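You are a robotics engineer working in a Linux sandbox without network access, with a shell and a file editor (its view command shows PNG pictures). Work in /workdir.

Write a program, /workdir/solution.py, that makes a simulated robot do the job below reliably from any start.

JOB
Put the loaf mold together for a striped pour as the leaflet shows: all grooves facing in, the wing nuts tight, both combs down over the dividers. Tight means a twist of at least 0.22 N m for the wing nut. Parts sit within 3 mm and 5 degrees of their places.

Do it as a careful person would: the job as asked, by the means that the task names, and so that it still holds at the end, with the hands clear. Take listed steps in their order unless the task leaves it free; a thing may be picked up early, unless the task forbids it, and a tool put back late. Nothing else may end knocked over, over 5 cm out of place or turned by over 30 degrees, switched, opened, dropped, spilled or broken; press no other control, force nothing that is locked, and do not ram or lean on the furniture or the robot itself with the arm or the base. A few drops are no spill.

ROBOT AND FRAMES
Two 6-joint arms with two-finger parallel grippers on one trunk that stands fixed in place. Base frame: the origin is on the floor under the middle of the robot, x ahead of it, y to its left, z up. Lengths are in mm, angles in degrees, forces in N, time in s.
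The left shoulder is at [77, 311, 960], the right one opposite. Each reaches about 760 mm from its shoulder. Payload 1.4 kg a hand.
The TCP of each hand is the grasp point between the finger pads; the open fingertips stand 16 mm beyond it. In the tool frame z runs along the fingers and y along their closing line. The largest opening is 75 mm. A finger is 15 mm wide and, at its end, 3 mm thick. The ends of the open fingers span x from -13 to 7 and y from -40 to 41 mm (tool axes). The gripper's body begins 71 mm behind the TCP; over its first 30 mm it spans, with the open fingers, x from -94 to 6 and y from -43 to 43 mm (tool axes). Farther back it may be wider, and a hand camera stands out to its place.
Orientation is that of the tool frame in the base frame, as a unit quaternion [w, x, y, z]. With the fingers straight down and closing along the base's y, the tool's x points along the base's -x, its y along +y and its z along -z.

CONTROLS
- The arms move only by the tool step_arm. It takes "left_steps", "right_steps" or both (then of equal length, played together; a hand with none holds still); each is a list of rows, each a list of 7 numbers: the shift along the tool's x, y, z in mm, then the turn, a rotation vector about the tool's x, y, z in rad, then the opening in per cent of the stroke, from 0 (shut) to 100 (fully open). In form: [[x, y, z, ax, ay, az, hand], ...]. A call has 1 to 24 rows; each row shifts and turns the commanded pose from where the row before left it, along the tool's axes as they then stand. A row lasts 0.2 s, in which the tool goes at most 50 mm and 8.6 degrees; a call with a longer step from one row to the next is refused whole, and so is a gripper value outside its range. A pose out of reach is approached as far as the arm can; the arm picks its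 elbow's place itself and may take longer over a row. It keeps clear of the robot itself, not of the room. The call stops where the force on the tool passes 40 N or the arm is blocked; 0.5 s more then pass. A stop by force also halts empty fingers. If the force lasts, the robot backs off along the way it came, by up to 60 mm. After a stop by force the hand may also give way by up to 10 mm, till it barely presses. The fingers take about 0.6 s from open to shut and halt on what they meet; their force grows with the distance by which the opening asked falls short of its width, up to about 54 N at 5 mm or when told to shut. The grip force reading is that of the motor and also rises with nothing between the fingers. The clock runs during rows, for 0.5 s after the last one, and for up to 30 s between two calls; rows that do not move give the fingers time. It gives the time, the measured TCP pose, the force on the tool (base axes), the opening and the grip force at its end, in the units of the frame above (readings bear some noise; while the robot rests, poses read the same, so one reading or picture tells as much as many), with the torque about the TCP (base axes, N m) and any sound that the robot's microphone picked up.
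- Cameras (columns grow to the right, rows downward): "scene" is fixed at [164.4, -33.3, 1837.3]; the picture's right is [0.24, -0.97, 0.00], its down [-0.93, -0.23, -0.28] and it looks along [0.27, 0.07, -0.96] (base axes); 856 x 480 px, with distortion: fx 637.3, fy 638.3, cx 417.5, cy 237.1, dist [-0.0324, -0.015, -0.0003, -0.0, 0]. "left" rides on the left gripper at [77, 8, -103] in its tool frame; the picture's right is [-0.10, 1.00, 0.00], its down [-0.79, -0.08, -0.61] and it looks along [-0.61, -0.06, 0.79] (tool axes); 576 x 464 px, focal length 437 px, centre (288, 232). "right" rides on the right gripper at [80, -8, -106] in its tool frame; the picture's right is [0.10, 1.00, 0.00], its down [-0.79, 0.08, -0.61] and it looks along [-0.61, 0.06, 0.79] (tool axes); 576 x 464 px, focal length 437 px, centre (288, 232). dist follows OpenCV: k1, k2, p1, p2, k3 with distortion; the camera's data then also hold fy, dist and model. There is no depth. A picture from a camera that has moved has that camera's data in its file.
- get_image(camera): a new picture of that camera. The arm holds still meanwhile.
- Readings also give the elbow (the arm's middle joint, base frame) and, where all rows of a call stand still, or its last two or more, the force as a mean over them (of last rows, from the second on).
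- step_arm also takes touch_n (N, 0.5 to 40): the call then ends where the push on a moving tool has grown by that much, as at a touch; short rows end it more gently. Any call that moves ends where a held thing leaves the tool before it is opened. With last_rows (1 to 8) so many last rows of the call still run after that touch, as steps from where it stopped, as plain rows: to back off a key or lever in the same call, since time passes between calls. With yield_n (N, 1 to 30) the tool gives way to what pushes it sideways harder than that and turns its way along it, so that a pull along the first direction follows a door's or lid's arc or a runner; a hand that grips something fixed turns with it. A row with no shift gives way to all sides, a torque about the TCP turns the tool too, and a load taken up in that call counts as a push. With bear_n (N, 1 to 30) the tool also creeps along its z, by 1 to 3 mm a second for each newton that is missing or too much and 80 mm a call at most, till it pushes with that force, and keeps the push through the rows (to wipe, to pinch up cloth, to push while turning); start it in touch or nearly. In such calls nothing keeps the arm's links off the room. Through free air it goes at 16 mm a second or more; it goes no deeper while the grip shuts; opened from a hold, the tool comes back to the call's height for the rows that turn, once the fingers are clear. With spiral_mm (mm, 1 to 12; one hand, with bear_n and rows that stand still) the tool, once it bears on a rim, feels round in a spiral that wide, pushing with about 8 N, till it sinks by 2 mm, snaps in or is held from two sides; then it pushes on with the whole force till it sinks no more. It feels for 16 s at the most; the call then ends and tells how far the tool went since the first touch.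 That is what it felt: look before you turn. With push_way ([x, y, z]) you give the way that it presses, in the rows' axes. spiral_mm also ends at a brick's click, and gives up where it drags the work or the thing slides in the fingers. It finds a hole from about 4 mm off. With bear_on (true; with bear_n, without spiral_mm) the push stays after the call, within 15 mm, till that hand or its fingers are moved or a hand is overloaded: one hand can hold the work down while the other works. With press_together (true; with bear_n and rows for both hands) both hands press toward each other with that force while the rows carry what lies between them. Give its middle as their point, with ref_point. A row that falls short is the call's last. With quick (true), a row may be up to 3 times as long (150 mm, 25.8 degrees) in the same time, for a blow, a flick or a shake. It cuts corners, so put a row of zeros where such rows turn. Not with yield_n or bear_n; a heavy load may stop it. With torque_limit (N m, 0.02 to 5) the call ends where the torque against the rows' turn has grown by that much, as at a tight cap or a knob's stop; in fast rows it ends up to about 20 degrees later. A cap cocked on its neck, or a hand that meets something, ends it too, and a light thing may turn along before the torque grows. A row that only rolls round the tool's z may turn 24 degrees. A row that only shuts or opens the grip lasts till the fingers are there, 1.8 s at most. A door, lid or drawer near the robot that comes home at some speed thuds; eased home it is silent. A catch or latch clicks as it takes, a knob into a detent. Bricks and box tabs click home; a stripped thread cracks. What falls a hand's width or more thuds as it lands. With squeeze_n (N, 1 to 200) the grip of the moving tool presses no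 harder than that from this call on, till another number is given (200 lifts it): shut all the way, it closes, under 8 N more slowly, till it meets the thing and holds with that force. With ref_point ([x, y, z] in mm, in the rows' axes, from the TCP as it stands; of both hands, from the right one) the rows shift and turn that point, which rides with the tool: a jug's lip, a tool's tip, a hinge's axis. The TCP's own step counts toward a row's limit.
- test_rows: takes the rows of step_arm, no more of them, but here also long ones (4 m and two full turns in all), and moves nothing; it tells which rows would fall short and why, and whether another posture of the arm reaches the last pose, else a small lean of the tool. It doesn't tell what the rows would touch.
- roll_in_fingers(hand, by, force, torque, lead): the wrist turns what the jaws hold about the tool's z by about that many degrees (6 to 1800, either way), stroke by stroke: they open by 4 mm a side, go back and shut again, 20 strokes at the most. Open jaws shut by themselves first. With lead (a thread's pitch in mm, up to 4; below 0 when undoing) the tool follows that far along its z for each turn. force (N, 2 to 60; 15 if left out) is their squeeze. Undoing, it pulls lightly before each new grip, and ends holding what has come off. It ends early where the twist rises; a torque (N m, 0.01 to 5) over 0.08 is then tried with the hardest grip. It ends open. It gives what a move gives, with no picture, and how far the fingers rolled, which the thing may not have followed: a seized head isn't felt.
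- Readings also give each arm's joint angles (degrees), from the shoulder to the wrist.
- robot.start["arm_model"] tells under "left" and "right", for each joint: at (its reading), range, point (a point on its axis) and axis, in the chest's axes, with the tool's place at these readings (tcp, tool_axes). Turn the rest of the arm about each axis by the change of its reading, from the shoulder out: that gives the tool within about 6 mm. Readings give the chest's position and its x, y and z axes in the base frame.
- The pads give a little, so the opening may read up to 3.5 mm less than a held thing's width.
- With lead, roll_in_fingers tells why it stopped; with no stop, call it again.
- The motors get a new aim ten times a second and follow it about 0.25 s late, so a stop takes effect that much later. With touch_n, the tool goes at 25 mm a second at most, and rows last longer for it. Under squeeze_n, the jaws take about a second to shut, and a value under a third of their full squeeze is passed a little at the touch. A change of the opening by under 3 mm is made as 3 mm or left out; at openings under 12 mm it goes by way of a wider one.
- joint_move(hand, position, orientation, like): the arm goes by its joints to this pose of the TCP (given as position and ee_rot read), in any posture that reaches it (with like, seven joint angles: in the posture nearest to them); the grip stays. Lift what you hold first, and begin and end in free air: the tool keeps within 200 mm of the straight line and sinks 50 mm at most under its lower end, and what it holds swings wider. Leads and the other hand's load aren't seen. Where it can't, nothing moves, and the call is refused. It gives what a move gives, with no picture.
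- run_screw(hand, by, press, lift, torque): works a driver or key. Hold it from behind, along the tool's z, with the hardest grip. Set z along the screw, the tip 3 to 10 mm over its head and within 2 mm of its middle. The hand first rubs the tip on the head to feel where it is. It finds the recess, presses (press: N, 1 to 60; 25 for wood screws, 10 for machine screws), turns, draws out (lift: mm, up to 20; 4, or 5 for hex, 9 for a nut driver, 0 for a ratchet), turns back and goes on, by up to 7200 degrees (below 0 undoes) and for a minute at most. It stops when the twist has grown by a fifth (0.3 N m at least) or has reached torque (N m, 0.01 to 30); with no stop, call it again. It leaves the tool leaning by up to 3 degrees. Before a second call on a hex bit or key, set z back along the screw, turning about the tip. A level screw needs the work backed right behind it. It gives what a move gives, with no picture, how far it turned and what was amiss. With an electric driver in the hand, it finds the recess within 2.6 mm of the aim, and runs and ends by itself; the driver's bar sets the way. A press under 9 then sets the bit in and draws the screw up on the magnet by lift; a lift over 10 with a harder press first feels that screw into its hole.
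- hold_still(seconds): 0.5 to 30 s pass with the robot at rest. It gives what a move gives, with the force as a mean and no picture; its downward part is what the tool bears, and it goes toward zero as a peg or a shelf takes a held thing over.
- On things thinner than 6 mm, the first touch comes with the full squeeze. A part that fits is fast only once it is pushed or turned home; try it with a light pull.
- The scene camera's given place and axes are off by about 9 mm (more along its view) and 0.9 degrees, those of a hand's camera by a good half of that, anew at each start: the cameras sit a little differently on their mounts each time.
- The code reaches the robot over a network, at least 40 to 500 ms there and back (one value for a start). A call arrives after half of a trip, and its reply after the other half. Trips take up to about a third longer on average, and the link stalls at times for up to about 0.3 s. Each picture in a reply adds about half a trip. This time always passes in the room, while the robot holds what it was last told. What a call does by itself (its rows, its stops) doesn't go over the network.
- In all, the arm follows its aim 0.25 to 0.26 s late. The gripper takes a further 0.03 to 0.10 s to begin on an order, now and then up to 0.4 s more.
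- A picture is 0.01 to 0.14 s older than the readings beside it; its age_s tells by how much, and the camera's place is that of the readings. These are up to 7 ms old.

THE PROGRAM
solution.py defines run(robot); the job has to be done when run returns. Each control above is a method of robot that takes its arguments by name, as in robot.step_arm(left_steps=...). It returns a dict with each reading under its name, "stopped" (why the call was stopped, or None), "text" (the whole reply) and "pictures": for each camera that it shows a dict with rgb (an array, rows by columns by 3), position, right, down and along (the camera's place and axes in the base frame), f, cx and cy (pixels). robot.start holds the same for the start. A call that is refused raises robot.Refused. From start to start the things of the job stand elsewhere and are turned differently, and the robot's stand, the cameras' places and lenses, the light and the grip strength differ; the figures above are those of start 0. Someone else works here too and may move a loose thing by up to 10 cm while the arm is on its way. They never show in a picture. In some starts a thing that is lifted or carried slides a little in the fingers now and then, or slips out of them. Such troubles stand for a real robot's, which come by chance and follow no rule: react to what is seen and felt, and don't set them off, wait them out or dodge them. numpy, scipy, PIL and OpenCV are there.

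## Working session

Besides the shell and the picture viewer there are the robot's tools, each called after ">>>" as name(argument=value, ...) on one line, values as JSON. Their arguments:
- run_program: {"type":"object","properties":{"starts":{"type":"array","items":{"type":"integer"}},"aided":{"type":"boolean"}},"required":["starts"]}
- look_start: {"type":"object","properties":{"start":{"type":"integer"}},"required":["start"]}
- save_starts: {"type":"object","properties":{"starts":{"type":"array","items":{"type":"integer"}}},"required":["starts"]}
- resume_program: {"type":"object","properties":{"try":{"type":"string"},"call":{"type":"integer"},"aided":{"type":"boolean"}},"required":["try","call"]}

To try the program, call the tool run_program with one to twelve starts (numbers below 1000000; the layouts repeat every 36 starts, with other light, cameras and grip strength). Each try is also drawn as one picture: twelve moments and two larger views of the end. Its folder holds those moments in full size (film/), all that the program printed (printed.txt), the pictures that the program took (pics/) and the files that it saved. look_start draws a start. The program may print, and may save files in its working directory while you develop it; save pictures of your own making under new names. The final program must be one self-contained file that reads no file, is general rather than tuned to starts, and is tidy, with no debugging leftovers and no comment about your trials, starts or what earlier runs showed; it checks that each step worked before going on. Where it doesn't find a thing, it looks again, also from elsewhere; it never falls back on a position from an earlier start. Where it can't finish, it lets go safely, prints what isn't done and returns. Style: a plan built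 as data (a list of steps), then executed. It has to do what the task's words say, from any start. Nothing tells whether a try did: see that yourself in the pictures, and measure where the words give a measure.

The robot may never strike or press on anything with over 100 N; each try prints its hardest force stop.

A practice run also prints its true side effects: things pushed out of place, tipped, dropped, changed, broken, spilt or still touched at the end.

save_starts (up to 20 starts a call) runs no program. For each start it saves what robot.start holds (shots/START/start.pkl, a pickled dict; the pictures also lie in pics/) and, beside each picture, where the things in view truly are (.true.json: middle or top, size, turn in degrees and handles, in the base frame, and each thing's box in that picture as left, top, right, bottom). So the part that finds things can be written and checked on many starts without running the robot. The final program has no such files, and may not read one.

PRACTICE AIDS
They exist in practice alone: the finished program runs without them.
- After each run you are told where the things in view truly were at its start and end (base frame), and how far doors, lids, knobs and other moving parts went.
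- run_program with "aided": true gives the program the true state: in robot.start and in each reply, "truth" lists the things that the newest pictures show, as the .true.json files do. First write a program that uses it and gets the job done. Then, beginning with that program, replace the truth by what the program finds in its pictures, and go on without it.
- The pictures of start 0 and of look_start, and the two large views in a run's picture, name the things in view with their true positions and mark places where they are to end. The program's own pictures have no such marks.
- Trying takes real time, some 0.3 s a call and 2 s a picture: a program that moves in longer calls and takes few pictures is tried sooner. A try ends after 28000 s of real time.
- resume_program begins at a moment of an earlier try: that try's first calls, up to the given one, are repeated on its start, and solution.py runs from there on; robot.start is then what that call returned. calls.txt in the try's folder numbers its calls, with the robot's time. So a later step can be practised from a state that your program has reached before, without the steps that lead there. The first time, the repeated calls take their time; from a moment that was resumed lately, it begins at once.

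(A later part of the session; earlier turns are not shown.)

```bash
cd /workdir; cat src/b_shapes.py src/e_space.py; grep -n "^def \|^class " src/a_kin.py src/c_fit.py; cat tools/dev.py exp/j1.py tools/mk.py
```

```text
# ---------------------------------------------------------------- shapes of the parts

TABLE = 740.0
BOARD_THICK, BASE_THICK, WALL_HIGH = 8.0, 21.0, 70.0
STUD_X, STUD_Y, STUD_TOP = 78.0, 61.0, 98.0
GROOVE_X, NOTCH_X, NOTCH_DEEP, LANE = 107.0, 33.0, 8.0, 25.0
HUB_RADIUS, HUB_HIGH, WING_THICK = 7.5, 9.6, 3.0
WING = [(7.3, 2.9), (11.6, 4.7), (17.1, 11.2), (17.5, 14.0), (16.0, 18.3), (13.2, 19.2), (9.8, 18.4), (5.6, 9.8)]
BOTH = (-1, 1)
FAR = 999.0


class Shape:
    """Solid boxes, convex edges with their two face normals, and upright rods."""

    def __init__(self, colour, boxes, edges=(), normals=(), rods=(), rounding=0.0):
        self.colour, self.rods, self.rounding = colour, list(rods), rounding
        self.boxes = np.array(boxes, float).reshape(-1, 2, 3)
        self.edges = np.array(edges, float).reshape(-1, 2, 3)
        self.normals = np.array(normals, float).reshape(-1, 2, 3)
        self.bounds = np.array([self.boxes[:, 0].min(0), self.boxes[:, 1].max(0)])
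        self.hull = self.bounds[None]

    @property
    def middle(self):
        return self.bounds.mean(0)

    @property
    def corners(self):
        return np.array([[self.bounds[i, 0], self.bounds[j, 1], self.bounds[k, 2]]
                         for i in (0, 1) for j in (0, 1) for k in (0, 1)])

    def add_edges(self, edges, normals):
        self.edges = np.concatenate([self.edges, edges])
        self.normals = np.concatenate([self.normals, normals])

    def add_ring(self, centre, radius, face, rim=False, sides=12):
        """The mouth of an upright hole, or the rim of an upright cylinder, on the face with this normal."""
        points = np.array([centre + radius * 1.02 * level(360 * k / sides) for k in range(sides + 1)])
        self.add_edges(np.stack([points[:-1], points[1:]], 1),
                       [[face, level(360 * (k + 0.5) / sides) if rim else face] for k in range(sides)])


def joined(items):
    """Merge (low, high, tag) items that continue each other along one axis."""
    for k in (2, 1, 0):
        rest = [j for j in range(3) if j != k]
        merged = []
        for lo, hi, tag in sorted(items, key=lambda it: it[0][k]):
            for m in merged:
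                if m[2] == tag and m[1][k] == lo[k] and all(m[0][j] == lo[j] and m[1][j] == hi[j] for j in rest):
                    m[1][k] = hi[k]
                    break
            else:
                merged.append((list(lo), list(hi), tag))
        items = merged
    return items


def carved(colour, length, thickness, height, rounding=0.0, cuts=()):
    """A block standing on z = 0, less the given boxes."""
    lo, hi = [-length / 2, -thickness / 2, 0.0], [length / 2, thickness / 2, height]
    g = [sorted({lo[k], hi[k]} | {min(max(c[j][k], lo[k]), hi[k]) for c in cuts for j in (0, 1)}) for k in range(3)]
    mid = np.stack(np.meshgrid(*[(np.array(a[1:]) + a[:-1]) / 2 for a in g], indexing='ij'), -1)
    solid = np.ones(mid.shape[:3], bool)
    for a, b in cuts:
        solid &= ~((mid > a) & (mid < b)).all(-1)
    cells = [([g[k][c[k]] for k in range(3)], [g[k][c[k] + 1] for k in range(3)], 0) for c in np.argwhere(solid)]
    lines = []
    for k in range(3):
        a, b = (k + 1) % 3, (k + 2) % 3
        M = np.transpose(np.pad(solid, 1), (k, a, b)).astype(int)[1:-1]
        count = M[:, :-1, :-1] + M[:, 1:, :-1] + M[:, :-1, 1:] + M[:, 1:, 1:]
        for i, j, m in np.argwhere(count == 1):
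            p = np.zeros((2, 3))
            p[:, k], p[:, a], p[:, b] = g[k][i:i + 2], g[a][j], g[b][m]
            n = np.zeros((2, 3))
            n[0, a] = 1 if M[i, j, m:m + 2].any() else -1
            n[1, b] = 1 if M[i, j:j + 2, m].any() else -1
            lines.append((p[0], p[1], tuple(n.ravel())))
    lines = joined(lines)
    return Shape(colour, [c[:2] for c in joined(cells)], [e[:2] for e in lines], [e[2] for e in lines], rounding=rounding)


def cut(x, width, y=(-FAR, FAR), z=(-FAR, FAR)):
    return [x - width / 2, y[0], z[0]], [x + width / 2, y[1], z[1]]


def wall_shape():
    wall = carved('white', 250, 22, WALL_HIGH, 0.0, [cut(s * GROOVE_X, 13, y=(-FAR, -5)) for s in BOTH] +
                  [cut(s * NOTCH_X, 9.5, z=(WALL_HIGH - NOTCH_DEEP, FAR)) for s in BOTH])
    for s in BOTH:
        wall.add_ring(np.array([s * STUD_X, 0, WALL_HIGH]), 3.85, Z)
        wall.add_ring(np.array([s * STUD_X, 0, 0]), 3.85, -Z)
    return wall


def base_shape():
    slab = carved('white', 270, 160, BASE_THICK)
    studs = [(i * STUD_X, j * STUD_Y, BASE_THICK, STUD_TOP - 1, 2.85) for i in BOTH for j in BOTH]
    boxes = [slab.boxes[0]] + [[[x - 2, y - 2, BASE_THICK], [x + 2, y + 2, STUD_TOP]] for x, y, *_ in studs]
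    base = Shape('white', boxes, slab.edges, slab.normals, studs, 0.7)
    base.hull = base.boxes + [[-1, -1, 0], [1, 1, 0]]
    return base


def nut_shape():
    half = WING_THICK / 2
    boxes = [[[-a, -b, 0], [a, b, HUB_HIGH]] for a, b in ((6.7, 3), (5.1, 5.1), (3, 6.7))]
    for s in BOTH:
        for r0, r1, z0, z1 in ((7, 11.5, 5, 12), (9, 15, 9, 16), (11, 17.1, 12, 15), (10.5, 16, 15, 18.8)):
            boxes.append([[min(s * r0, s * r1), -half, z0], [max(s * r0, s * r1), half, z1]])
    nut = Shape('metal', boxes, rods=[(0, 0, 0, HUB_HIGH, HUB_RADIUS)])
    for s in BOTH:
        points = np.array([[s * r, 0, z] for r, z in WING])
            outward = s * unit(np.cross(Y, b - a))
            nut.add_edges([[a + t * half * Y, b + t * half * Y] for t in BOTH], [[t * Y, outward] for t in BOTH])
    for z, face in ((0, -Z), (HUB_HIGH, Z)):
        nut.add_ring(z * Z, HUB_RADIUS, face, rim=True, sides=16)
        nut.add_ring(z * Z, 3.0, face, sides=8)
    nut.bounds = np.array([[-17.5, -HUB_RADIUS, 0], [17.5, HUB_RADIUS, 19.2]])
    nut.hull = np.array([[[-HUB_RADIUS, -HUB_RADIUS, 0], [HUB_RADIUS, HUB_RADIUS, HUB_HIGH]], [[-17.5, -half, 4], [17.5, half, 19.2]]])
    return nut


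def leaflet_shape():
    leaflet = carved('white', 420, 2, 297)
    leaflet.hull = np.array([[[-214, -8, -10], [214, 120, 302]]], float)
    return leaflet


# Every part stands on z = 0 with its length along x and its grooves, if any, toward -y.
SHAPES = {
    'base': base_shape(),
    'wall': wall_shape(),
    'plate': carved('teal', 110.6, 11.8, WALL_HIGH, 0.25, [cut(k * LANE, 5, y=(-FAR, -0.8)) for k in (-1, 0, 1)]),
    'divider': carved('pink', 209, 3, 85, 0.3),
    'comb': carved('yellow', 144, 8, 38, 0.7, [cut(k * LANE, 5.4, z=(-FAR, 24)) for k in (-1, 0, 1)]),
    'nut': nut_shape(),
    'board': carved('blue', 280, 240, BOARD_THICK, 1.2),
    'leaflet': leaflet_shape(),
}
KILOGRAMS = {'wall': 0.35, 'plate': 0.08, 'divider': 0.06, 'comb': 0.04, 'nut': 0.02, 'base': 0.0}


# ---------------------------------------------------------------- shape of the gripper

STROKE, TIP = 75.0, 15.6
# A finger's outer front edge, inner back edge and inner front edge: x, distance from the pad, z.
FINGER_OUTER = [(6.7, 2.2, 13.4), (6.7, 3.05, 10), (6.8, 4.2, 3), (6.9, 5.55, -5), (7.0, 7.1, -14), (7.2, 11.05, -24),
                (7.3, 15.5, -35), (7.5, 20.0, -46)]
FINGER_BACK = [(-5.1, 0, 13.4), (-8.0, 0, 10), (-12.7, 0, 5), (-18.25, 0.1, -1), (-23.3, 0.4, -7), (-28.4, 0.7, -13),
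               (-33.5, 1.0, -19), (-38.5, 1.3, -25)]
FINGER_INNER = [(6.7, 0, 13.4), (6.9, 0.35, -5), (7.3, 2.2, -35)]
# Slabs that enclose a finger: upper z, lower z, reach toward -x, thickness.
FINGER_SLABS = [(14.5, 10, 8, 3.2), (10, 4, 14, 4.3), (4, -4, 21, 5.7), (-4, -14, 30, 7.4), (-14, -22, 37, 10.5),
                (-22, -30, 45, 13.8), (-30, -38, 56, 17), (-38, -48, 74, 21), (-48, -71, 94, 26)]
FINGER_REACH = np.array([5.1, 9, 17, 30, 43, 53, 63, 75, 94])
HAND_BOXES = [([-94, -50, -101], [10, 50, -62]), ([-84, -40, -205], [-6, 40, -101])]


def gripper_shape(gap, camera=None):
    """Both fingers and the palm in the tool frame; with the camera's place, also the camera and its arm."""
    boxes, edges, normals = [], [], []
    for s in BOTH:
        A, B, C = (np.array(line) * [1, s, 1] + s * gap / 2 * Y for line in (FINGER_OUTER, FINGER_BACK, FINGER_INNER))
        edges += [[A[0], C[0]], [C[0], B[0]], C[:2], C[1:]]
        normals += [[X, Z], [-s * Y, Z], [X, -s * Y], [X, -s * Y]]
        for k in range(len(A) - 1):
            edges += [A[k:k + 2], B[k:k + 2]]
            normals += [[X, s * unit(np.cross(X, A[k + 1] - A[k]))], [-s * Y, unit(np.cross(Y, B[k + 1] - B[k]))]]
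        for hi, lo, back, thick in FINGER_SLABS:
            inner, outer = s * gap / 2, s * (gap / 2 + thick)
            boxes.append([[-back, min(inner, outer), lo], [7.5, max(inner, outer), hi]])
    boxes += HAND_BOXES
    if camera is not None:
        boxes += [[camera + [-18, -18, -30], camera + [20, 18, 8]], [[-6, -18, -160], [camera[0], 18, -112]]]
    gripper = Shape('dark', boxes, edges, normals)
    gripper.hull = gripper.boxes.copy()
    for fingers in np.split(gripper.hull[:2 * len(FINGER_SLABS)], 2):
        fingers[:, 0, 0], fingers[0, 1, 2] = -FINGER_REACH, TIP
    return gripper


# ---------------------------------------------------------------- free space

STAND = np.array([[[-75, -415, 808], [166, 415, 896]], [[-70, -45, 896], [15, 45, 1400]], [[-110, -150, 1330], [90, 150, 1600]]], float)
NO_BOXES = np.zeros((0, 15))
NEXT, AFTER = [1, 2, 0], [2, 0, 1]


def placed(boxes, T):
    """Boxes as rows of centre, half size and axes."""
    return np.hstack([apply(T, boxes.mean(1)), (boxes[:, 1] - boxes[:, 0]) / 2, np.tile(T[:3, :3].ravel(), (len(boxes), 1))])


def tops(rows):
    return rows[:, 2] + (np.abs(rows[:, 12:]) * rows[:, 3:6]).sum(1)


def separation(A, B, enough=40.0):
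    """The least distance between two sets of boxes, up to `enough`; below 0 they overlap."""
    Rb = B[:, 6:].reshape(-1, 3, 3)
    outside = np.maximum(np.abs((A[None, :, :3] - B[:, None, :3]) @ Rb) - B[:, None, 3:6], 0)
    j, i = np.nonzero(np.sqrt((outside ** 2).sum(-1)) - np.sqrt((A[:, 3:6] ** 2).sum(1)) < enough)
    if not len(i):
        return enough
    Ra, a, b = A[i, 6:].reshape(-1, 3, 3), A[i, 3:6, None], B[j, None, 3:6]
    R = Ra.transpose(0, 2, 1) @ Rb[j]
    t = Ra.transpose(0, 2, 1) @ (B[j, :3] - A[i, :3])[..., None]
    Q = np.abs(R)
    faces_a = np.abs(t[..., 0]) - a[..., 0] - (Q * b).sum(2)
    faces_b = np.abs((t * R).sum(1)) - b[:, 0] - (Q * a).sum(1)
    crossed = (np.abs(t[:, AFTER] * R[:, NEXT] - t[:, NEXT] * R[:, AFTER]) - a[:, NEXT] * Q[:, AFTER] - a[:, AFTER] * Q[:, NEXT]
               - b[..., NEXT] * Q[..., AFTER] - b[..., AFTER] * Q[..., NEXT] - 0.01) / np.sqrt(np.maximum(1 - R ** 2, 1e-6))
    return min(enough, float(np.maximum(np.maximum(faces_a, faces_b).max(1), crossed.max((1, 2))).min()))


class Table:
    """The table top, found by where the wood begins. Walls stand behind it and to its right, clear of the robot."""

    SIZE, CELL, LOW, STEP = np.array([700, 1260]), 5, np.array([100, -820]), 12

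    def __init__(self):
        x, y = np.meshgrid(np.arange(self.LOW[0], 800, self.CELL), np.arange(self.LOW[1], 600, self.CELL), indexing='ij')
        self.points = np.stack([x, y, np.full(x.shape, TABLE)], -1)
        self.wood, self.weight, self.near, self.right = np.zeros(x.shape), np.ones(x.shape), None, None

    def add(self, view, weight):
        uv, shown = view.project(self.points), view.shows(self.points)
        weight = lookup(np.float32(weight * np.ones(view.size[::-1])), uv) * shown
        self.wood += weight * (lookup(view.share['wood'] + view.share['blue'], uv) - 0.5)
        self.weight += weight
        mean, step = self.wood / self.weight, np.repeat([-1, 1], self.STEP)
        along_x, along_y = (np.correlate(profile, step)[:count] for profile, count in ((mean[:, 70:].sum(1), 45), (mean[40:].sum(0), 56)))
        self.near, self.right = self.LOW + self.CELL * (np.array([along_x.argmax(), along_y.argmax()]) + self.STEP - 0.5)

    def inset(self, points):
        """How far points lie inside the table's edges."""
        p = np.asarray(points)[..., :2] - [self.near, self.right]
        return np.minimum(p, self.SIZE - p).min(-1)

    def boxes(self):
        far, left = np.array([self.near, self.right]) + self.SIZE
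        return placed(np.array([[[self.near - 30, self.right, TABLE - 60], [far, left + 30, TABLE]],
                                [[-FAR, self.right - 300, 0], [far, self.right + 5, 2000]],
                                [[far, self.right, 0], [far + 300, left, 2000]],
                                [[0, left + 130, 0], [far, left + 400, 2000]]]), np.eye(4))


def links(hand, q):
    """Boxes round the shoulder, upper arm, forearm and wrist."""
    _, points, axes = chain(hand, q)
    rows = []
    for a, b, half in ((points[0] - 60 * Z, points[0] + Z, 42), (points[1], points[2], 42), (points[2], points[3], 46), (points[3], points[4], 50)):
        way = unit(b - a)
        R = np.column_stack([np.cross(axes[1], way), axes[1], way])
        rows.append(np.concatenate([(a + b) / 2, [half, half, np.linalg.norm(b - a) / 2 + 35], R.ravel()]))
    return np.array(rows)


class Space:
    """What one arm has to keep clear of."""

    def __init__(self, arm, obstacles):
        self.arm, self.obstacles = arm, obstacles

    def room(self, q, gap, load=None, enough=40.0):
        """Clearance of the whole arm at these joint readings; `load` is a carried (shape, pose in the hand)."""
        T = self.arm.tool.place(q)
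        own = links(self.arm.hand, q)
        hand = placed(self.arm.hull(gap), T)
        if load is not None:
            hand = np.vstack([hand, placed(load[0].hull, T @ load[1])])
        return min(separation(np.vstack([hand, own[2:]]), self.obstacles, enough), separation(hand, own[:2], enough) + 10)

    def grazing(self):
        """The same space for fingertips that are meant to come down to the table or a board."""
        rows = self.obstacles.copy()
        rows[tops(rows) < TABLE + BOARD_THICK + 3, 2] -= 4
        return Space(self.arm, rows)

    def fits(self, T, gap, margin):
        q = self.arm.tool.solve(T)
        return slack(q) > 3 and self.room(q, gap, None, margin + 1) > margin

    def route(self, start, goal, gap, load=None, margin=25.0):
        """Joint waypoints from start to goal, or None. Close to either end, less clearance is asked for."""
        tool = self.arm.tool
        ends = [(tool.place(q), self.room(q, gap, load)) for q in (start, goal)]

        def passable(a, b):
            n = int(np.abs(b - a) @ [0.5, 0.5, 0.4, 0.25, 0.2, 0.15]) + 2
            for s in np.random.default_rng(0).permutation(np.linspace(0, 1, n)):
                q = a + s * (b - a)
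                T = tool.place(q)
                need = min([margin] + [room - 2 + 0.12 * np.dot(apart(T, end), [1, 1]) for end, room in ends])
                if self.room(q, gap, load, need + 1) < need:
                    return False
            return True

        nodes = [start, goal]
        for q, (T, _) in zip((start, goal), ends):
            inward = unit((shoulder(self.arm.hand) - T[:3, 3]) * [1, 1, 0])
            for up, back in ((35, 0), (70, 0), (110, 0), (160, 0), (40, 40), (80, 60), (140, 70), (200, 90), (60, -60), (170, -70), (240, -60)):
                nodes.append(tool.solve(shifted(T, up * Z + back * inward)))
        rng = np.random.default_rng(0)
        for extra in (0, 25, 60):
            nodes = [q for q in nodes[2:] + [(start + goal) / 2 + rng.normal([0, -10, -5, 0, 0, 0], [25, 15, 20, 20, 20, 40]) for _ in range(extra)]
                     if slack(q) > 2 and self.room(q, gap, load) > min(margin, ends[0][1] + 5, ends[1][1] + 5)]
            nodes = [start, goal] + nodes
            path = shortest(nodes, passable)
            if path:
                return path
        return None


def shortest(nodes, passable):
    """The shortest chain from the first node to the second; links are tested only when they come up."""
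    Q = np.array(nodes) * [1, 1, 1, 0.5, 0.5, 0.25]
    cost = np.linalg.norm(Q[:, None] - Q[None], axis=-1) + 8
    good = set()
    for _ in range(150):
        distance, before = dijkstra(cost, indices=0, return_predecessors=True)
        if not np.isfinite(distance[1]):
            return None
        order = [1]
        while order[0]:
            order.insert(0, before[order[0]])
        for i, j in zip(order, order[1:]):
            if (i, j) not in good and not passable(nodes[i], nodes[j]):
                cost[i, j] = cost[j, i] = 0
                break
            good.add((i, j))
        else:
            return [nodes[i] for i in order[1:]]
    return None
src/a_kin.py:13:def unit(v):
src/a_kin.py:18:def rot(v):
src/a_kin.py:23:def rotvec(R):
src/a_kin.py:27:def turn(axis, degrees):
src/a_kin.py:31:def frame(R=None, p=(0, 0, 0)):
src/a_kin.py:39:def inv(T):
src/a_kin.py:43:def apply(T, points):
src/a_kin.py:47:def shifted(T, d):
src/a_kin.py:51:def turned_about(T, R, point):
src/a_kin.py:56:def between(A, B, s):
src/a_kin.py:61:def apart(A, B):
src/a_kin.py:67:def twist(T):
src/a_kin.py:71:def untwist(x):
src/a_kin.py:75:def adjoint(T):
src/a_kin.py:83:def spread(mm, degrees, about=None):
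src/a_kin.py:89:def heading(v):
src/a_kin.py:93:def wrap(a, period=360.0):
src/a_kin.py:97:def level(degrees):
src/a_kin.py:101:def axes_zy(z, y):
src/a_kin.py:117:def shoulder(hand):
src/a_kin.py:121:def _rx(a):
src/a_kin.py:126:def _ry(a):
src/a_kin.py:131:def _rz(a):
src/a_kin.py:136:def chain(hand, q):
src/a_kin.py:156:def forward(hand, q):
src/a_kin.py:160:def inverse(hand, T):
src/a_kin.py:185:def slack(q):
src/c_fit.py:10:def camera_frame(picture):
src/c_fit.py:15:def log_chroma(image):
src/c_fit.py:20:def colour_cast(rgb):
src/c_fit.py:35:class Lens:
src/c_fit.py:69:class View(Lens):
src/c_fit.py:92:def lookup(image, uv):
src/c_fit.py:100:def ray_spans(boxes, origin, direction):
src/c_fit.py:109:def sight(points, eye, solids, colour=None):
src/c_fit.py:134:def outline(shape, eye):
src/c_fit.py:155:class Trace:
src/c_fit.py:257:class Match:
src/c_fit.py:282:def face_points(shape, eye, count=160):
src/c_fit.py:294:def presence(view, shape, T, solids):
# development harness: exec'd after the sources, inside module 'sol'
import os,copy,traceback
class Spy:
    def __init__(s,robot,n=0): s.r=robot; s.start=robot.start; s.Refused=robot.Refused; s.n=n; s.truth=robot.start.get('truth'); s.log=open('replies.txt','w')
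    def __getattr__(s,k):
        f=getattr(s.r,k)
        def g(**a):
            s.n+=1; r=f(**a)
            if r.get('truth'): s.truth=r['truth']
            if k!='get_image':
                s.log.write(f"#{s.n} {k} { {x:(len(v) if isinstance(v,list) and x.endswith('steps') else v) for x,v in a.items()} }\n{r['text']}\n"); s.log.flush()
            return r
        return g
TAG=['']
def note(*a):
    with open('notes.txt','a') as f: print(f'[{CELL[0].robot.n}]' if CELL else '',*a,file=f)
CELL=[]
_regard=Cell.regard
def regard(self,view,*a,**k):
    raw=dump(self) if RAW else None
    m=_regard(self,view,*a,**k)
    os.makedirs('dbg',exist_ok=True); n=self.robot.n
    im=overlay(view,self.things,[(gripper_shape(a.gap),a.T) for a in self.arms.values()])
    cv2.putText(im,f'{n} {view.camera.parent.hand[0] if view.camera.parent else "s"} {TAG[0]}',(3,im.shape[0]-6),0,0.5,(0,255,255),1)
    cv2.imwrite(f'dbg/{n:04d}.jpg',im,[1,88])
    if raw: pickle.dump((raw,view.picture,view.camera.parent.hand if view.camera.parent else 'scene'),open(f'dbg/{n:04d}.pkl','wb'))
    with open('looks.txt','a') as f:
        print(n,TAG[0],' '.join(f"{t.kind[:3]}{self.things.index(t)}:{x.support:.2f}/{x.seen:.0f}/{getattr(x,'surprise',0):.0f}{'' if x.good else '!'}" for t,x in m.items()),file=f)
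    return m
Cell.regard=regard
RAW=True
_vinit=View.__init__
def vinit(self,picture,*a,**k): self.picture=picture; _vinit(self,picture,*a,**k)
View.__init__=vinit
def dump(cell,extra=None):
    fs={k:cell.__dict__.pop(k) for k,v in list(cell.__dict__.items()) if callable(v)}
    try: return dump0(cell,extra)
    finally: cell.__dict__.update(fs)
def dump0(cell,extra=None):
    r,rep=cell.robot,cell.reply; cell.robot=None; cell.reply={k:v for k,v in rep.items() if k!='pictures'}
    hs={a:a.hulls for a in cell.arms.values()}
    for a in hs: a.hulls={}
    try: return pickle.dumps((cell,extra,r.n))
    finally:
        cell.robot,cell.reply=r,rep
        for a,h in hs.items(): a.hulls=h
def ckpt(cell,extra=None):
    os.makedirs('ckpt',exist_ok=True); open(f'ckpt/{cell.robot.n:04d}.pkl','wb').write(dump(cell,extra)); 
def undump(b):
    cell,extra,n=pickle.loads(b)
    cell.__dict__.setdefault('unseen',np.zeros((0,15)))
    for t in cell.things:
        t.__dict__.setdefault('ends',np.zeros(2)); t.__dict__.setdefault('votes',0)
        if t.kind in SHAPES: t.shape=SHAPES[t.kind]
    return cell,extra,n
def restore(robot,run,n):
    f=folder(run)+f'/ckpt/{n:04d}.pkl'
    cell,extra,n=undump(open(f,'rb').read() if os.path.exists(f) else pickle.load(open(folder(run)+f'/dbg/{n:04d}.pkl','rb'))[0])
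    cell.robot=Spy(robot,n); CELL[:]=[cell]; cell.__class__=TOP()
    for t in cell.things:
        if t.seat: t.seat=next(s for s in WALL_SEATS+PLATE_SEATS+NUT_SEATS+DIVIDER_SEATS+COMB_SEATS if s.name==t.seat.name)
    return cell,extra
def start_no(): return int(os.getcwd().split('start')[-1].split('_')[0])
def TOP():
    c=Cell
    while c.__subclasses__(): c=c.__subclasses__()[0]
    return c
def truth_cell(robot):
    cell=TOP()(Spy(robot)); CELL[:]=[cell]
    for t in all_truth(start_no()):
        k,T=truth_pose(t)
        up=inv(frame(T[:3,:3]))
        S=spread([2,2,.3],[.1,.1,2],up) if k not in('nut',) and t['tilt']<1 else spread(2,8 if k=='nut' else 3)
        cell.add(Thing(k,T),S)
    cell.mark_clips()
    return cell
def report(c,s):
    out=[]; left=list(c.things); A=[];B=[]
    for t in all_truth(s):
        k,T=truth_pose(t); m=apply(T,SHAPES[k].middle)
        for x in left:
            if x.kind==k and k in('base','board','plate') and np.linalg.norm(x.middle-m)<60: A.append(m[:2]);B.append(x.middle[:2])
    A=np.array(A);B=np.array(B);a=(A-A.mean(0))@[1,1j];b=(B-B.mean(0))@[1,1j];R=turn(Z,np.degrees(np.angle((b*a.conj()).sum())));W=frame(R,[*(B.mean(0)-R[:2,:2]@A.mean(0)),0]); out.append(f'[off {np.linalg.norm(A.mean(0)-B.mean(0)):.0f}]')
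    for t in all_truth(s):
        k,T=truth_pose(t); T=W@T; m=apply(T,SHAPES[k].middle)
        th=min([x for x in left if x.kind==k],key=lambda x:np.linalg.norm(x.middle-m),default=None)
        if th is None or np.linalg.norm(th.middle-m)>25: out.append(f'NO-{k}{m[:2].round()}'); continue
        left.remove(th); d=np.linalg.norm(th.middle-m); a=min(apart(th.T,T@frame(turn(ax,180 if ax is not None else 0) if ax is not None else None))[1] for ax in (None,X,Y,Z))
        fl=k in('wall','plate','comb') and upright(T) and (not upright(th.T) or k!='comb' and th.T[:3,1]@T[:3,1]<0)
        if d>8 or a>(28 if k=='nut' else 5) or fl: out.append(f'{k}:{d:.0f}/{a:.0f}{"F" if fl else ""}')
    return ' '.join(out+[f'+{x.kind}{x.middle[:2].round()}' for x in left])+f' table {c.table.near},{c.table.right}'
def tell(cell,kind):
    cell.robot.get_image(camera='scene')
    for t in cell.robot.truth or []:
        if t['name'].endswith(kind): note('   truth',t['name'],t['centre'],'yaw',t['yaw'],'tilt',t['tilt'],t['foot_top_z'],{k:v for k,v in t.items() if k not in('name','centre','size','yaw','tilt','foot_top_z','box')})
def feel(cell,arm):
    r=cell.reply; h=arm.hand
    return f"p{arm.T[:3,3].round(1)} aim-read{(arm.aim[:3,3]-read_frame(r,h)[:3,3]).round(1)} F{np.array(r[h+'_force'])} M{np.array(r[h+'_wrist_torque'])} gap {arm.gap} g {r[h+'_grasp_force']} {r['stopped'] or ''}"
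FROM=None; STOP=None
def run(robot):
    t0=time.process_time()
    if FROM: job,first=restore(robot,*FROM)
    else: job=Job(Spy(robot)); CELL[:]=[job]; first=0
    for index,(name,action,*arguments) in list(enumerate(PLAN))[first or 0:STOP]:
        TAG[0]=name; ckpt(job,index); note('STEP',index,name,'cpu',round(time.process_time()-t0))
        trouble=job.attempt(action,*arguments)
        if index==0: note('REPORT',report(job,start_no()))
        if trouble:
            print('STOPPED at',name,trouble); note('STOPPED',name,trouble); return
    note('DONE')
# mk.py EXP [assignments]: solution.py that runs exp/EXP.py under the harness;  mk.py final: the real thing
import sys,glob
if sys.argv[1]=='final':
    open('/workdir/solution.py','w').write(''.join(l for f in sorted(glob.glob('/workdir/src/*.py')) for l in open(f) if not l.strip().startswith('note(')))
else:
    open('/workdir/solution.py','w').write(f'''import sys,types
M=types.ModuleType('sol'); sys.modules['sol']=M
for f in ('tools/all.py','tools/dev.py','exp/{sys.argv[1]}.py'): exec(compile(open('/workdir/'+f).read(),'/workdir/'+f,'exec'),M.__dict__)
exec({';'.join(sys.argv[2:])!r},M.__dict__)
def run(robot):
    try: M.run(robot)
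    except Exception:
        import traceback; s=traceback.format_exc(); open('notes.txt','a').write(s); print('CRASH',s[-160:])
''')
```

```bash
cd /workdir; for s in 41 42 46; do echo == $s; awk '/INSERT long wall/{p=1} /seated/{if(p)print; p=0} p' runs/028_start$s/notes.txt | grep -v "follow\|votes\|centre\|examine\|found\|cover" | cut -c1-210 | head -32; done
```

```text
== 41
[316] INSERT long wall 1
[325]    line up [-2.22  0.53 79.26  0.03  0.24  0.12] 2.35
[327]    line up [-1.55 -0.58 79.31 -0.03  0.2   0.2 ] 1.82
[329]    line up [-0.51 -1.   78.98 -0.03 -0.    0.03] 1.18
[331]    line up [-0.25 -0.7  79.02 -0.2   0.08 -0.1 ] 0.93
[333]    engage [ 0.7   0.21 73.35  0.11  0.05 -0.08] [-3.56 -3.74] p[424.2 144.7 892.6] aim-read[ 2.2 -2.1  4.1] F[ 0.6  0.4 -2.9] M[ 0.05  0.01 -0.01] gap 21.8 g 55.2 
[335]    sunk [ 0.34  0.38  0.21  0.04  0.07 -0.02] [0.34 0.08] p[424.2 145.1 819.5] aim-read[ 3.1 -2.1  2.9] F[-0.1  0.6 -1.6] M[0.03 0.05 0.03] gap 21.8 g 54.4 
[340]    seated [ 0.53  0.83  0.16  0.3  -0.   -0.1 ]
[350] INSERT long wall 2
[359]    line up [ 1.29  0.15 78.79 -0.06 -0.45  0.14] 1.35
[361]    line up [-0.03  1.22 79.6   0.15 -0.06  0.06] 1.33
[363]    line up [ 0.54  0.57 79.55  0.04  0.04  0.17] 1.04
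[365]    line up [ 0.19  0.14 79.68  0.04 -0.03 -0.07] 0.33
[367]    engage [-0.08  0.2  71.44  0.16 -0.21 -0.22] [-5.95 -5.17] p[301.9 143.3 891.1] aim-read[ 2.5 -1.3  3.1] F[ 0.4 -1.  -2.8] M[ 0.04 -0.05  0.01] gap 21.8 g 54.8 
[369]    sunk [ 0.92 -0.42 56.46 -0.48 -4.49 -0.12] [48.15 64.77] p[301.9 140.2 875.6] aim-read[0. 0. 0.] F[0.3 0.3 0.9] M[-0.15  0.06 -0.04] gap 21.8 g 55.7 stopped in row 10 (left hand): the force on the tool
[373]    sunk [ 1.03 -1.86 55.53 -1.05 -4.35 -0.05] [47.47 63.58] p[302.4 140.1 873.9] aim-read[0. 0. 0.] F[-0.7  0.  -1. ] M[ 0.05 -0.01 -0.09] gap 21.8 g 55.5 stopped in row 6 (left hand): the force on the to
[377]    sunk [ 1.04 -2.27 55.5  -1.07 -4.35 -0.07] [47.43 63.56] p[302.6 140.2 873.3] aim-read[0. 0. 0.] F[ 0.2  0.3 -1. ] M[ 0.03  0.02 -0.04] gap 21.8 g 55.1 stopped in row 5 (left hand): the force on the to
[381]    sunk [-3.68 -3.21 54.4  -0.26 -4.56  0.21] [45.96 62.85] p[301.7 142.1 871.4] aim-read[0. 0. 0.] F[ 0.7 -1.5 -0.2] M[0.12 0.04 0.  ] gap 21.8 g 55.0 stopped in row 5 (left hand): the force on the tool 
[385]    sunk [-0.27 -0.93 56.94 -0.9  -4.1  -0.03] [49.35 64.53] p[301.7 140.7 872.7] aim-read[0. 0. 0.] F[ 0.1  0.7 -1.4] M[-0.15  0.01 -0.06] gap 21.8 g 54.5 stopped in row 6 (left hand): the force on the to
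[389]    sunk [-6.67 -0.21 54.68 -0.72  0.15 -1.65] [54.95 54.41] p[301.2 143.1 870.1] aim-read[0. 0. 0.] F[ 0.7  0.7 -1.9] M[-0.18  0.03 -0.02] gap 21.8 g 55.0 stopped in row 5 (left hand): the force on the to
[393]    sunk [ 0.73 -0.76  2.56 -0.56 -1.52  0.63] [-0.25  5.37] p[302.  143.6 818. ] aim-read[ 2.8  4.  -1.9] F[-0.7  1.3  0.7] M[-0.45 -0.07 -0.16] gap 21.8 g 55.1 
[394] TROUBLE a wall does not go down
[394] RECOVER a wall does not go down []
[401] INSERT long wall 2
[408]    line up [ 0.47 -0.77 80.01  0.15 -0.47 -0.12] 1.1
[410]    line up [ 0.19 -0.23 79.98  0.14 -0.27  0.13] 0.51
[412]    engage [ 1.33  0.59 70.95 -0.03 -0.14  0.18] [-6.31 -5.79] p[301.5 145.5 886.2] aim-read[ 3.8 -2.4  4.7] F[-1.4 -0.6 -3.7] M[0.03 0.   0.03] gap 21.8 g 55.1 
[414]    sunk [-1.3  -0.52  0.26 -0.3   0.17  0.27] [ 0.58 -0.06] p[301.9 143.2 815.5] aim-read[ 3.3 -0.9  0.5] F[0.4 1.5 3.5] M[ 0.49  0.14 -0.04] gap 21.8 g 54.4 
[425]    seated [-0.68 -0.65  0.09 -0.21  0.08  0.24]
== 42
[183] INSERT long wall 1
[192]    line up [-0.33 -0.48 80.17  0.06  0.1  -0.08] 0.71
[194]    line up [-0.78 -0.45 79.2   0.15  0.14 -0.11] 1.02
[196]    line up [-0.01  0.06 80.03  0.09 -0.08 -0.09] 0.24
[198]    engage [-0.3   0.63 72.37 -0.01 -0.04 -0.09] [-4.7  -4.55] p[387.6 219.7 890.6] aim-read[ 3.5 -0.6  3.7] F[ 1.1 -0.1 -2.8] M[ 0.    0.   -0.01] gap 21.8 g 56.7 
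[200]    sunk [ 1.77  0.03 62.19  0.06 -0.33  0.05] [61.58 62.79] p[389.1 219.2 880.5] aim-read[0. 0. 0.] F[ 0.7 -1.  -1. ] M[ 0.  -0.1  0. ] gap 21.8 g 57.3 stopped in row 8 (left hand): the force on the tool 
[204]    sunk [ 1.68  0.41 62.73  0.06 -0.67 -0.07] [61.49 63.97] p[388.8 219.5 881. ] aim-read[0. 0. 0.] F[-0.3  0.9 -1.7] M[-0.02 -0.16  0.01] gap 21.8 g 56.9 stopped in row 6 (left hand): the force on the to
[208]    sunk [ 1.7   0.71 62.84  0.21 -0.84 -0.31] [61.29 64.39] p[388.8 219.5 881.1] aim-read[0. 0. 0.] F[-0.2 -0.3 -0.4] M[-0.04 -0.14 -0.02] gap 21.8 g 56.5 stopped in row 6 (left hand): the force on the to
[212]    sunk [ 1.66  0.33 63.04  0.08 -0.71  0.18] [61.73 64.35] p[388.9 219.1 881.3] aim-read[0. 0. 0.] F[-0.2 -0.2 -1.8] M[-0.03 -0.12 -0.04] gap 21.8 g 57.1 stopped in row 6 (left hand): the force on the to
[216]    sunk [ 1.58  0.92 63.06  0.23 -0.81 -0.  ] [61.56 64.56] p[388.8 219.5 881.3] aim-read[0. 0. 0.] F[-0.4  0.8  0.5] M[-0.07 -0.14 -0.01] gap 21.8 g 57.6 stopped in row 5 (left hand): the force on the to
[220]    sunk [ 1.5   1.05 63.11  0.36 -0.76  0.02] [61.71 64.51] p[388.7 219.4 881.4] aim-read[0. 0. 0.] F[-0.4 -0.1 -1.7] M[-0.04 -0.15 -0.04] gap 21.8 g 57.5 stopped in row 6 (left hand): the force on the to
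[224]    sunk [ 1.48  1.33 63.23  0.38 -0.8  -0.15] [61.75 64.72] p[388.7 219.6 881.5] aim-read[0. 0. 0.] F[-0.7  0.4 -0.9] M[-0.07 -0.18 -0.04] gap 21.8 g 57.3 stopped in row 6 (left hand): the force on the to
[225] TROUBLE a wall does not go down
[225] RECOVER a wall does not go down []
[229] INSERT long wall 1
[236]    line up [-1.14  0.27 79.59  0.12  0.33 -0.07] 1.2
[238]    line up [ 0.17 -0.32 79.7  -0.1  -0.16 -0.15] 0.62
[240]    line up [-0.01 -0.11 79.5  -0.04 -0.15  0.01] 0.13
[242]    engage [ 0.98 -0.24 73.14  0.08 -0.09  0.15] [-4.02 -3.7 ] p[388.3 219.  891.6] aim-read[3.5 0.3 3.1] F[ 0.3  0.3 -3.7] M[ 0.03 -0.01  0.  ] gap 21.8 g 56.8 
[244]    sunk [-0.28  0.42  0.28  0.09  0.06 -0.03] [0.4  0.17] p[387.4 220.  818.8] aim-read[ 3.9 -0.4  1.7] F[ 0.   0.3 -1.4] M[0.05 0.31 0.03] gap 21.8 g 57.3 
[249]    seated [-0.47  0.48  0.5   0.04  0.    0.06]
[259] INSERT long wall 2
[269]    line up [ 0.8  -0.54 81.34 -0.31 -0.11 -0.14] 1.13
[271]    line up [ 0.04 -0.83 79.59 -0.09  0.01 -0.18] 1.17
[273]    line up [ 0.11 -0.16 79.86 -0.06 -0.08  0.23] 0.6
[275]    line up [ 0.15  0.05 79.86 -0.03  0.01 -0.09] 0.26
[277]    engage [-1.07  0.31 73.11  0.22  0.28 -0.1 ] [-3.38 -4.41] p[363.6 100.  892.9] aim-read[ 2.1 -1.4  3.8] F[-0.5 -0.9 -2.6] M[0.01 0.03 0.  ] gap 21.8 g 56.7 
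[279]    sunk [0.19 0.5  1.08 0.21 0.2  0.25] [1.46 0.71] p[362.4 100.1 820.8] aim-read[ 3.  -1.8  1.1] F[ 1.2 -0.2 -1.2] M[ 0.03  0.23 -0.01] gap 21.8 g 57.0 
[284]    seated [ 0.64  0.18  0.78  0.24 -0.06  0.27]
== 46
[280] INSERT long wall 1
[289]    line up [ 1.44 -0.96 78.9  -0.53 -0.28  0.16] 1.91
[291]    line up [-1.97 -0.34 72.   -0.19  2.25  0.29] 2.08
[293]    line up [-2.24 -1.09 78.45  0.08  0.41  0.02] 2.5
[295]    line up [-1.99 -0.98 79.54  0.17  0.44  0.06] 2.27
[297]    engage [-0.33 -0.39 74.86 -0.1   0.04 -0.01] [-2.06 -2.22] p[414.4  47.3 901.6] aim-read[ 2.9 -2.3  4.7] F[-0.6 -0.5 -3.5] M[0.06 0.02 0.  ] gap 21.8 g 59.4 
[299]    sunk [-0.52 -0.24 60.2   0.74  0.38 -0.02] [60.9 59.5] p[413.5  47.2 886.9] aim-read[0. 0. 0.] F[-1.8  0.5 -2.7] M[-0.01  0.01  0.  ] gap 21.8 g 59.1 stopped in row 10 (left hand): the force on the too
[303]    sunk [ 1.1   0.32  2.2  -0.07  0.06 -0.07] [2.32 2.09] p[414.8  45.9 828.7] aim-read[ 3.2 -1.8  3.4] F[-0.7  0.7 -1.3] M[-0.2   0.07 -0.04] gap 21.8 g 59.2 
[310]    seated [ 0.49  0.87  0.51 -0.02 -0.07  0.05]
[320] INSERT long wall 2
[328]    line up [-0.11  0.84 81.74 -0.08  0.26 -0.64] 2.04
[330]    line up [ 0.51 -0.38 79.06 -0.13 -0.23  0.12] 0.79
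[332]    line up [ 0.62  1.17 80.39  0.36 -0.17  0.08] 1.46
[334]    line up [-0.52 -0.05 80.25  0.13  0.13  0.06] 0.55
[336]    engage [ 0.24 -0.59 72.61 -0.12 -0.02  0.06] [-4.42 -4.37] p[293.4  51.9 892.3] aim-read[ 2.2 -2.5  4.2] F[-1.   0.9 -2.9] M[0.03 0.02 0.03] gap 21.8 g 58.6 
[338]    sunk [-0.55 -0.44 57.9  -1.23 -3.07 -0.01] [52.2  63.59] p[292.2  48.9 878. ] aim-read[0. 0. 0.] F[-0.2 -0.5 -1. ] M[ 0.15 -0.05  0.  ] gap 21.8 g 59.1 stopped in row 9 (left hand): the force on the to
[342]    sunk [-0.6  -0.41 63.07 -0.09  0.73  0.29] [64.42 61.72] p[293.5  52.6 882.9] aim-read[0. 0. 0.] F[ 0.5  0.2 -0.3] M[-0.06  0.01 -0.02] gap 21.6 g 58.8 stopped in row 7 (left hand): the force on the to
[346]    sunk [-1.76 -0.31 63.07 -0.25  0.67  0.3 ] [64.31 61.83] p[293.2  51.4 882.9] aim-read[0. 0. 0.] F[ 0.2  0.  -1.3] M[-0.17 -0.02  0.  ] gap 21.6 g 58.8 stopped in row 6 (left hand): the force on the to
[350]    sunk [-2.45 -0.28 63.13 -0.79  0.65  0.37] [64.34 61.92] p[292.6  50.7 882.9] aim-read[0. 0. 0.] F[ 0.1  0.4 -1. ] M[-0.16 -0.02  0.02] gap 21.6 g 59.3 stopped in row 6 (left hand): the force on the to
[354]    sunk [-2.34 -0.26 63.07 -0.27  0.71  0.35] [64.39 61.75] p[293.1  50.8 882.9] aim-read[0. 0. 0.] F[-0.2  0.6 -1. ] M[-0.11 -0.02 -0.01] gap 21.6 g 59.0 stopped in row 5 (left hand): the force on the to
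[358]    sunk [-2.47 -0.12 63.01  0.01  0.59  0.24] [64.11 61.92] p[293.2  50.6 882.8] aim-read[0. 0. 0.] F[-0.5 -0.4  0. ] M[-0.12  0.03  0.02] gap 21.6 g 58.5 stopped in row 6 (left hand): the force on the to
[362]    sunk [-2.18 -0.1  63.06 -0.44  0.64  0.24] [64.25 61.87] p[292.8  51.  882.9] aim-read[0. 0. 0.] F[ 0.2 -0.2 -1.7] M[-0.12  0.01  0.  ] gap 21.6 g 58.9 stopped in row 6 (left hand): the force on the to
[363] TROUBLE a wall does not go down
[363] RECOVER a wall does not go down []
[368] INSERT long wall 2
[376]    line up [-1.41  0.7  77.8   0.25  0.01 -0.1 ] 1.67
[378]    line up [ 1.11  0.87 79.54 -0.07 -0.24 -0.18] 1.64
[380]    line up [-0.18 -0.17 80.83  0.03 -0.02  0.14] 0.46
[382]    engage [-0.27  0.28 72.05  0.03  0.05  0.28] [-4.87 -5.04] p[292.8  52.1 892. ] aim-read[ 2.9 -1.6  4.1] F[ 0.6 -0.4 -3.1] M[0.01 0.   0.03] gap 21.6 g 59.0 
[384]    sunk [-0.29  0.22  0.69 -0.17  0.16 -0.01] [1.   0.39] p[292.5  52.2 820.7] aim-read[ 2.6 -3.2  1.6] F[ 0.5  0.  -2.2] M[-0.15  0.02  0.02] gap 21.6 g 58.6 
[389]    seated [-0.11 -0.16  0.53  0.13  0.05 -0.26]
```

```bash
cd /workdir; tools/n 28_53 205 245 200; grep -A12 "^#22[4-8] " runs/028_start53/replies.txt | grep -v "right_\|elbow\|chest\|joint\|ee_rot" | cut -c1-200 | head -50; grep -h "stopped\|left the tool\|sound\|thud\|click" runs/028_start*/replies.txt | sed 's/row [0-9]*/row N/; s/[0-9.]* N/X N/g' | cut -c1-150 | sort | uniq -c | sort -rn | head -20
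```

```text
[206] engage [-0.42 -1.25 68.09 -0.03 0.15 0.06] [-8.64 -9.19] p[422.8 -14.1 890.3] aim-read[ 4.4 -2.3 17.6] F[ 1.9 -1.1 -3.4] M[ 0.03 0.01 -0.02] gap 21.8 g 52.8 
[208] sunk [ 0.88 -0.55 50.68 0.67 -0.13 0.25] [50.44 50.92] p[422.8 -14.9 872.9] aim-read[0. 0. 0.] F[ 0.3 0.6 -3. ] M[-0.01 -0.03 -0.04] gap 21.8 g 53.1 stopped in row 10 (left hand): the force on t
[211] follow wall 0.93 [-1.52 0.36 0.95 0.03 1.58 0.21]
[212] sunk [-1.06 -0.11 7.64 -0.23 1.35 0.29] [10.14 5.14] p[423.9 -14.8 829.7] aim-read[ 3.6 -3.7 -0. ] F[ 1. -0.4 -2.7] M[0.01 0.01 0.04] gap 21.8 g 52.8 
[216] sunk [-1.43 -0.17 3.47 -0.17 0.42 0.24] [4.25 2.7 ] p[423.6 -13.5 825.4] aim-read[ 4.6 -4.3 3.4] F[-1. 0.8 -4.1] M[0. 0. 0.02] gap 21.8 g 52.9 
[220] sunk [-1.03 -0.06 2.87 -0.18 0.3 0.1 ] [3.42 2.33] p[423.8 -13.8 824.8] aim-read[ 3.7 -4.9 4.6] F[-1.1 0.2 -3. ] M[-0.01 0. -0.01] gap 21.8 g 52.6 
[224] sunk [-1.28 -0.04 3.25 -0.38 0.35 0.14] [3.9 2.6] p[423.9 -13.6 825.2] aim-read[ 4.3 -6. 8.9] F[ 0.6 -1. -4.3] M[ 0.01 0. -0.02] gap 21.8 g 52.9 
[228] sunk [-0.31 -0.65 1. 0.01 0.08 -0.09] [1.15 0.86] p[423. -14.2 823. ] aim-read[ 4.1 -4.8 5.7] F[ 0.6 0.2 -1.1] M[ 0. -0.05 -0.03] gap 22.1 g 0.1 
[228] centre [-1.16 0.25 0. ]
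[230] centre [ 0.22 -0.22 0. ]
[235] follow base 0.73 [-7.27 0.8 0.07 -0.12 0.15 -0.32]
[235] seated [-1.52 0.56 7.21 -0.45 -0.12 -0.01]
[235] STEP 5 fit long wall 2 cpu 78
[235] TAKE wall left [473.96 480.62 775.54] lean 12
[242] at grip [-0.06 0.81 -0.42 0.07 -0.42 0.02]
[243] shut p[469.3 483.5 799.1] aim-read[-1.5 -0. -3.4] F[-0.7 -0.3 1.4] M[-0.03 0.02 -0.1 ] gap 21.8 g 53.2 
[244] lifted p[468.4 482.8 852.6] aim-read[ 6. 3. 15.] F[-0.3 -0.3 -3.9] M[0. 0. 0.01] gap 21.8 g 53.3 
[245] in hand [ 0.09 0.1 -0.06 -0.06 -0.13 0.01]
[245] INSERT long wall 2
#225 step_arm {'left_steps': 22}
t: 450.7
left_position: [427.6, -23.3, 831.0]
left_force: [2.9, -1.1, -3.2]
left_wrist_torque: [-0.01, -0.04, 0.07]
left_finger_gap: 21.8
left_grasp_force: 52.9
--
#226 step_arm {'left_steps': 1, 'touch_n': 12}
t: 451.5
left_position: [425.4, -25.1, 831.0]
left_force: [0.6, 0.2, -1.1]
left_wrist_torque: [0.0, -0.05, -0.03]
left_finger_gap: 22.1
left_grasp_force: 0.1
     40 stopped in rowX N (left hand): the force on the tool changed by as much as was asked; the commanded pose now lies on the row's line, as far along as t
      7 stopped in rowX N (right hand): the held thing left the tool; the commanded pose is now the measured one
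      7 stopped in rowX N (left hand): the torque grew by the amount asked; the commanded pose is now the measured one
      4 stopped in rowX N (right hand): the torque grew by the amount asked; the commanded pose is now the measured one
      3 stopped in rowX N (left hand): the held thing left the tool; the commanded pose is now the measured one
      2 heard: thud
```

```bash
cd /workdir; grep -h "stopped in" runs/028_start*/replies.txt | sed 's/row [0-9]*/row N/' | sort | uniq -c | sort -rn | head; grep -B14 -A6 "held thing left" runs/028_start62/replies.txt | grep -v "elbow\|chest\|joint\|ee_rot" | cut -c1-160 | head -70; tools/n 28_53 200 208 220
```

```text
     40 stopped in row N (left hand): the force on the tool changed by as much as was asked; the commanded pose now lies on the row's line, as far along as the tool got
      7 stopped in row N (right hand): the held thing left the tool; the commanded pose is now the measured one
      7 stopped in row N (left hand): the torque grew by the amount asked; the commanded pose is now the measured one
      4 stopped in row N (right hand): the torque grew by the amount asked; the commanded pose is now the measured one
      3 stopped in row N (left hand): the held thing left the tool; the commanded pose is now the measured one
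left_grasp_force: 0.1
right_position: [397.2, -265.0, 799.5]
right_force: [-1.7, -0.7, 1.1]
right_wrist_torque: [-0.01, -0.02, 0.03]
right_finger_gap: 1.1
right_grasp_force: 0.1
stopped in row 5 (right hand): the held thing left the tool; the commanded pose is now the measured one
#96 step_arm {'left_steps': 1}
t: 249.2
left_position: [267.1, 340.3, 1027.9]
left_force: [-0.6, -0.6, -0.1]
left_wrist_torque: [0.03, 0.03, 0.01]
--
left_grasp_force: 0.0
right_position: [414.7, -502.7, 821.9]
right_force: [-0.4, -0.2, -0.1]
right_wrist_torque: [-0.04, 0.02, -0.01]
right_finger_gap: 0.0
right_grasp_force: 12.5
stopped in row 10 (right hand): the held thing left the tool; the commanded pose is now the measured one
#210 step_arm {'left_steps': 1}
t: 524.8
left_position: [326.2, -159.1, 861.8]
left_force: [0.1, -0.6, 0.1]
left_wrist_torque: [-0.02, 0.02, 0.02]
--
right_position: [266.6, -334.1, 1024.2]
right_force: [-0.1, 0.3, 0.9]
right_wrist_torque: [-0.03, -0.04, 0.01]
right_finger_gap: 74.9
right_grasp_force: 0.1
heard: thud
stopped in row 8 (left hand): the held thing left the tool; the commanded pose is now the measured one
#468 step_arm {'left_steps': 1}
t: 1002.5
left_position: [430.1, 88.3, 932.5]
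left_force: [-0.5, 0.8, -0.3]
left_mean force: [0.29, -0.28, -0.15]
[200] line up [ 1.07 0.16 80.22 0.09 -0. -0.07] 1.11
[202] line up [ 1.17 0.8 81. 0.18 -0.01 -0.27] 1.75
[204] line up [ 1.5 0.3 82.5 0.03 -0.12 0.07] 1.56
[206] engage [-0.42 -1.25 68.09 -0.03 0.15 0.06] [-8.64 -9.19] p[422.8 -14.1 890.3] aim-read[ 4.4 -2.3 17.6] F[ 1.9 -1.1 -3.4] M[ 0.03 0.01 -0.02] gap 21.8 g 52.8 
[208] sunk [ 0.88 -0.55 50.68 0.67 -0.13 0.25] [50.44 50.92] p[422.8 -14.9 872.9] aim-read[0. 0. 0.] F[ 0.3 0.6 -3. ] M[-0.01 -0.03 -0.04] gap 21.8 g 53.1 stopped in row 10 (left hand): the force on the tool changed by a
```

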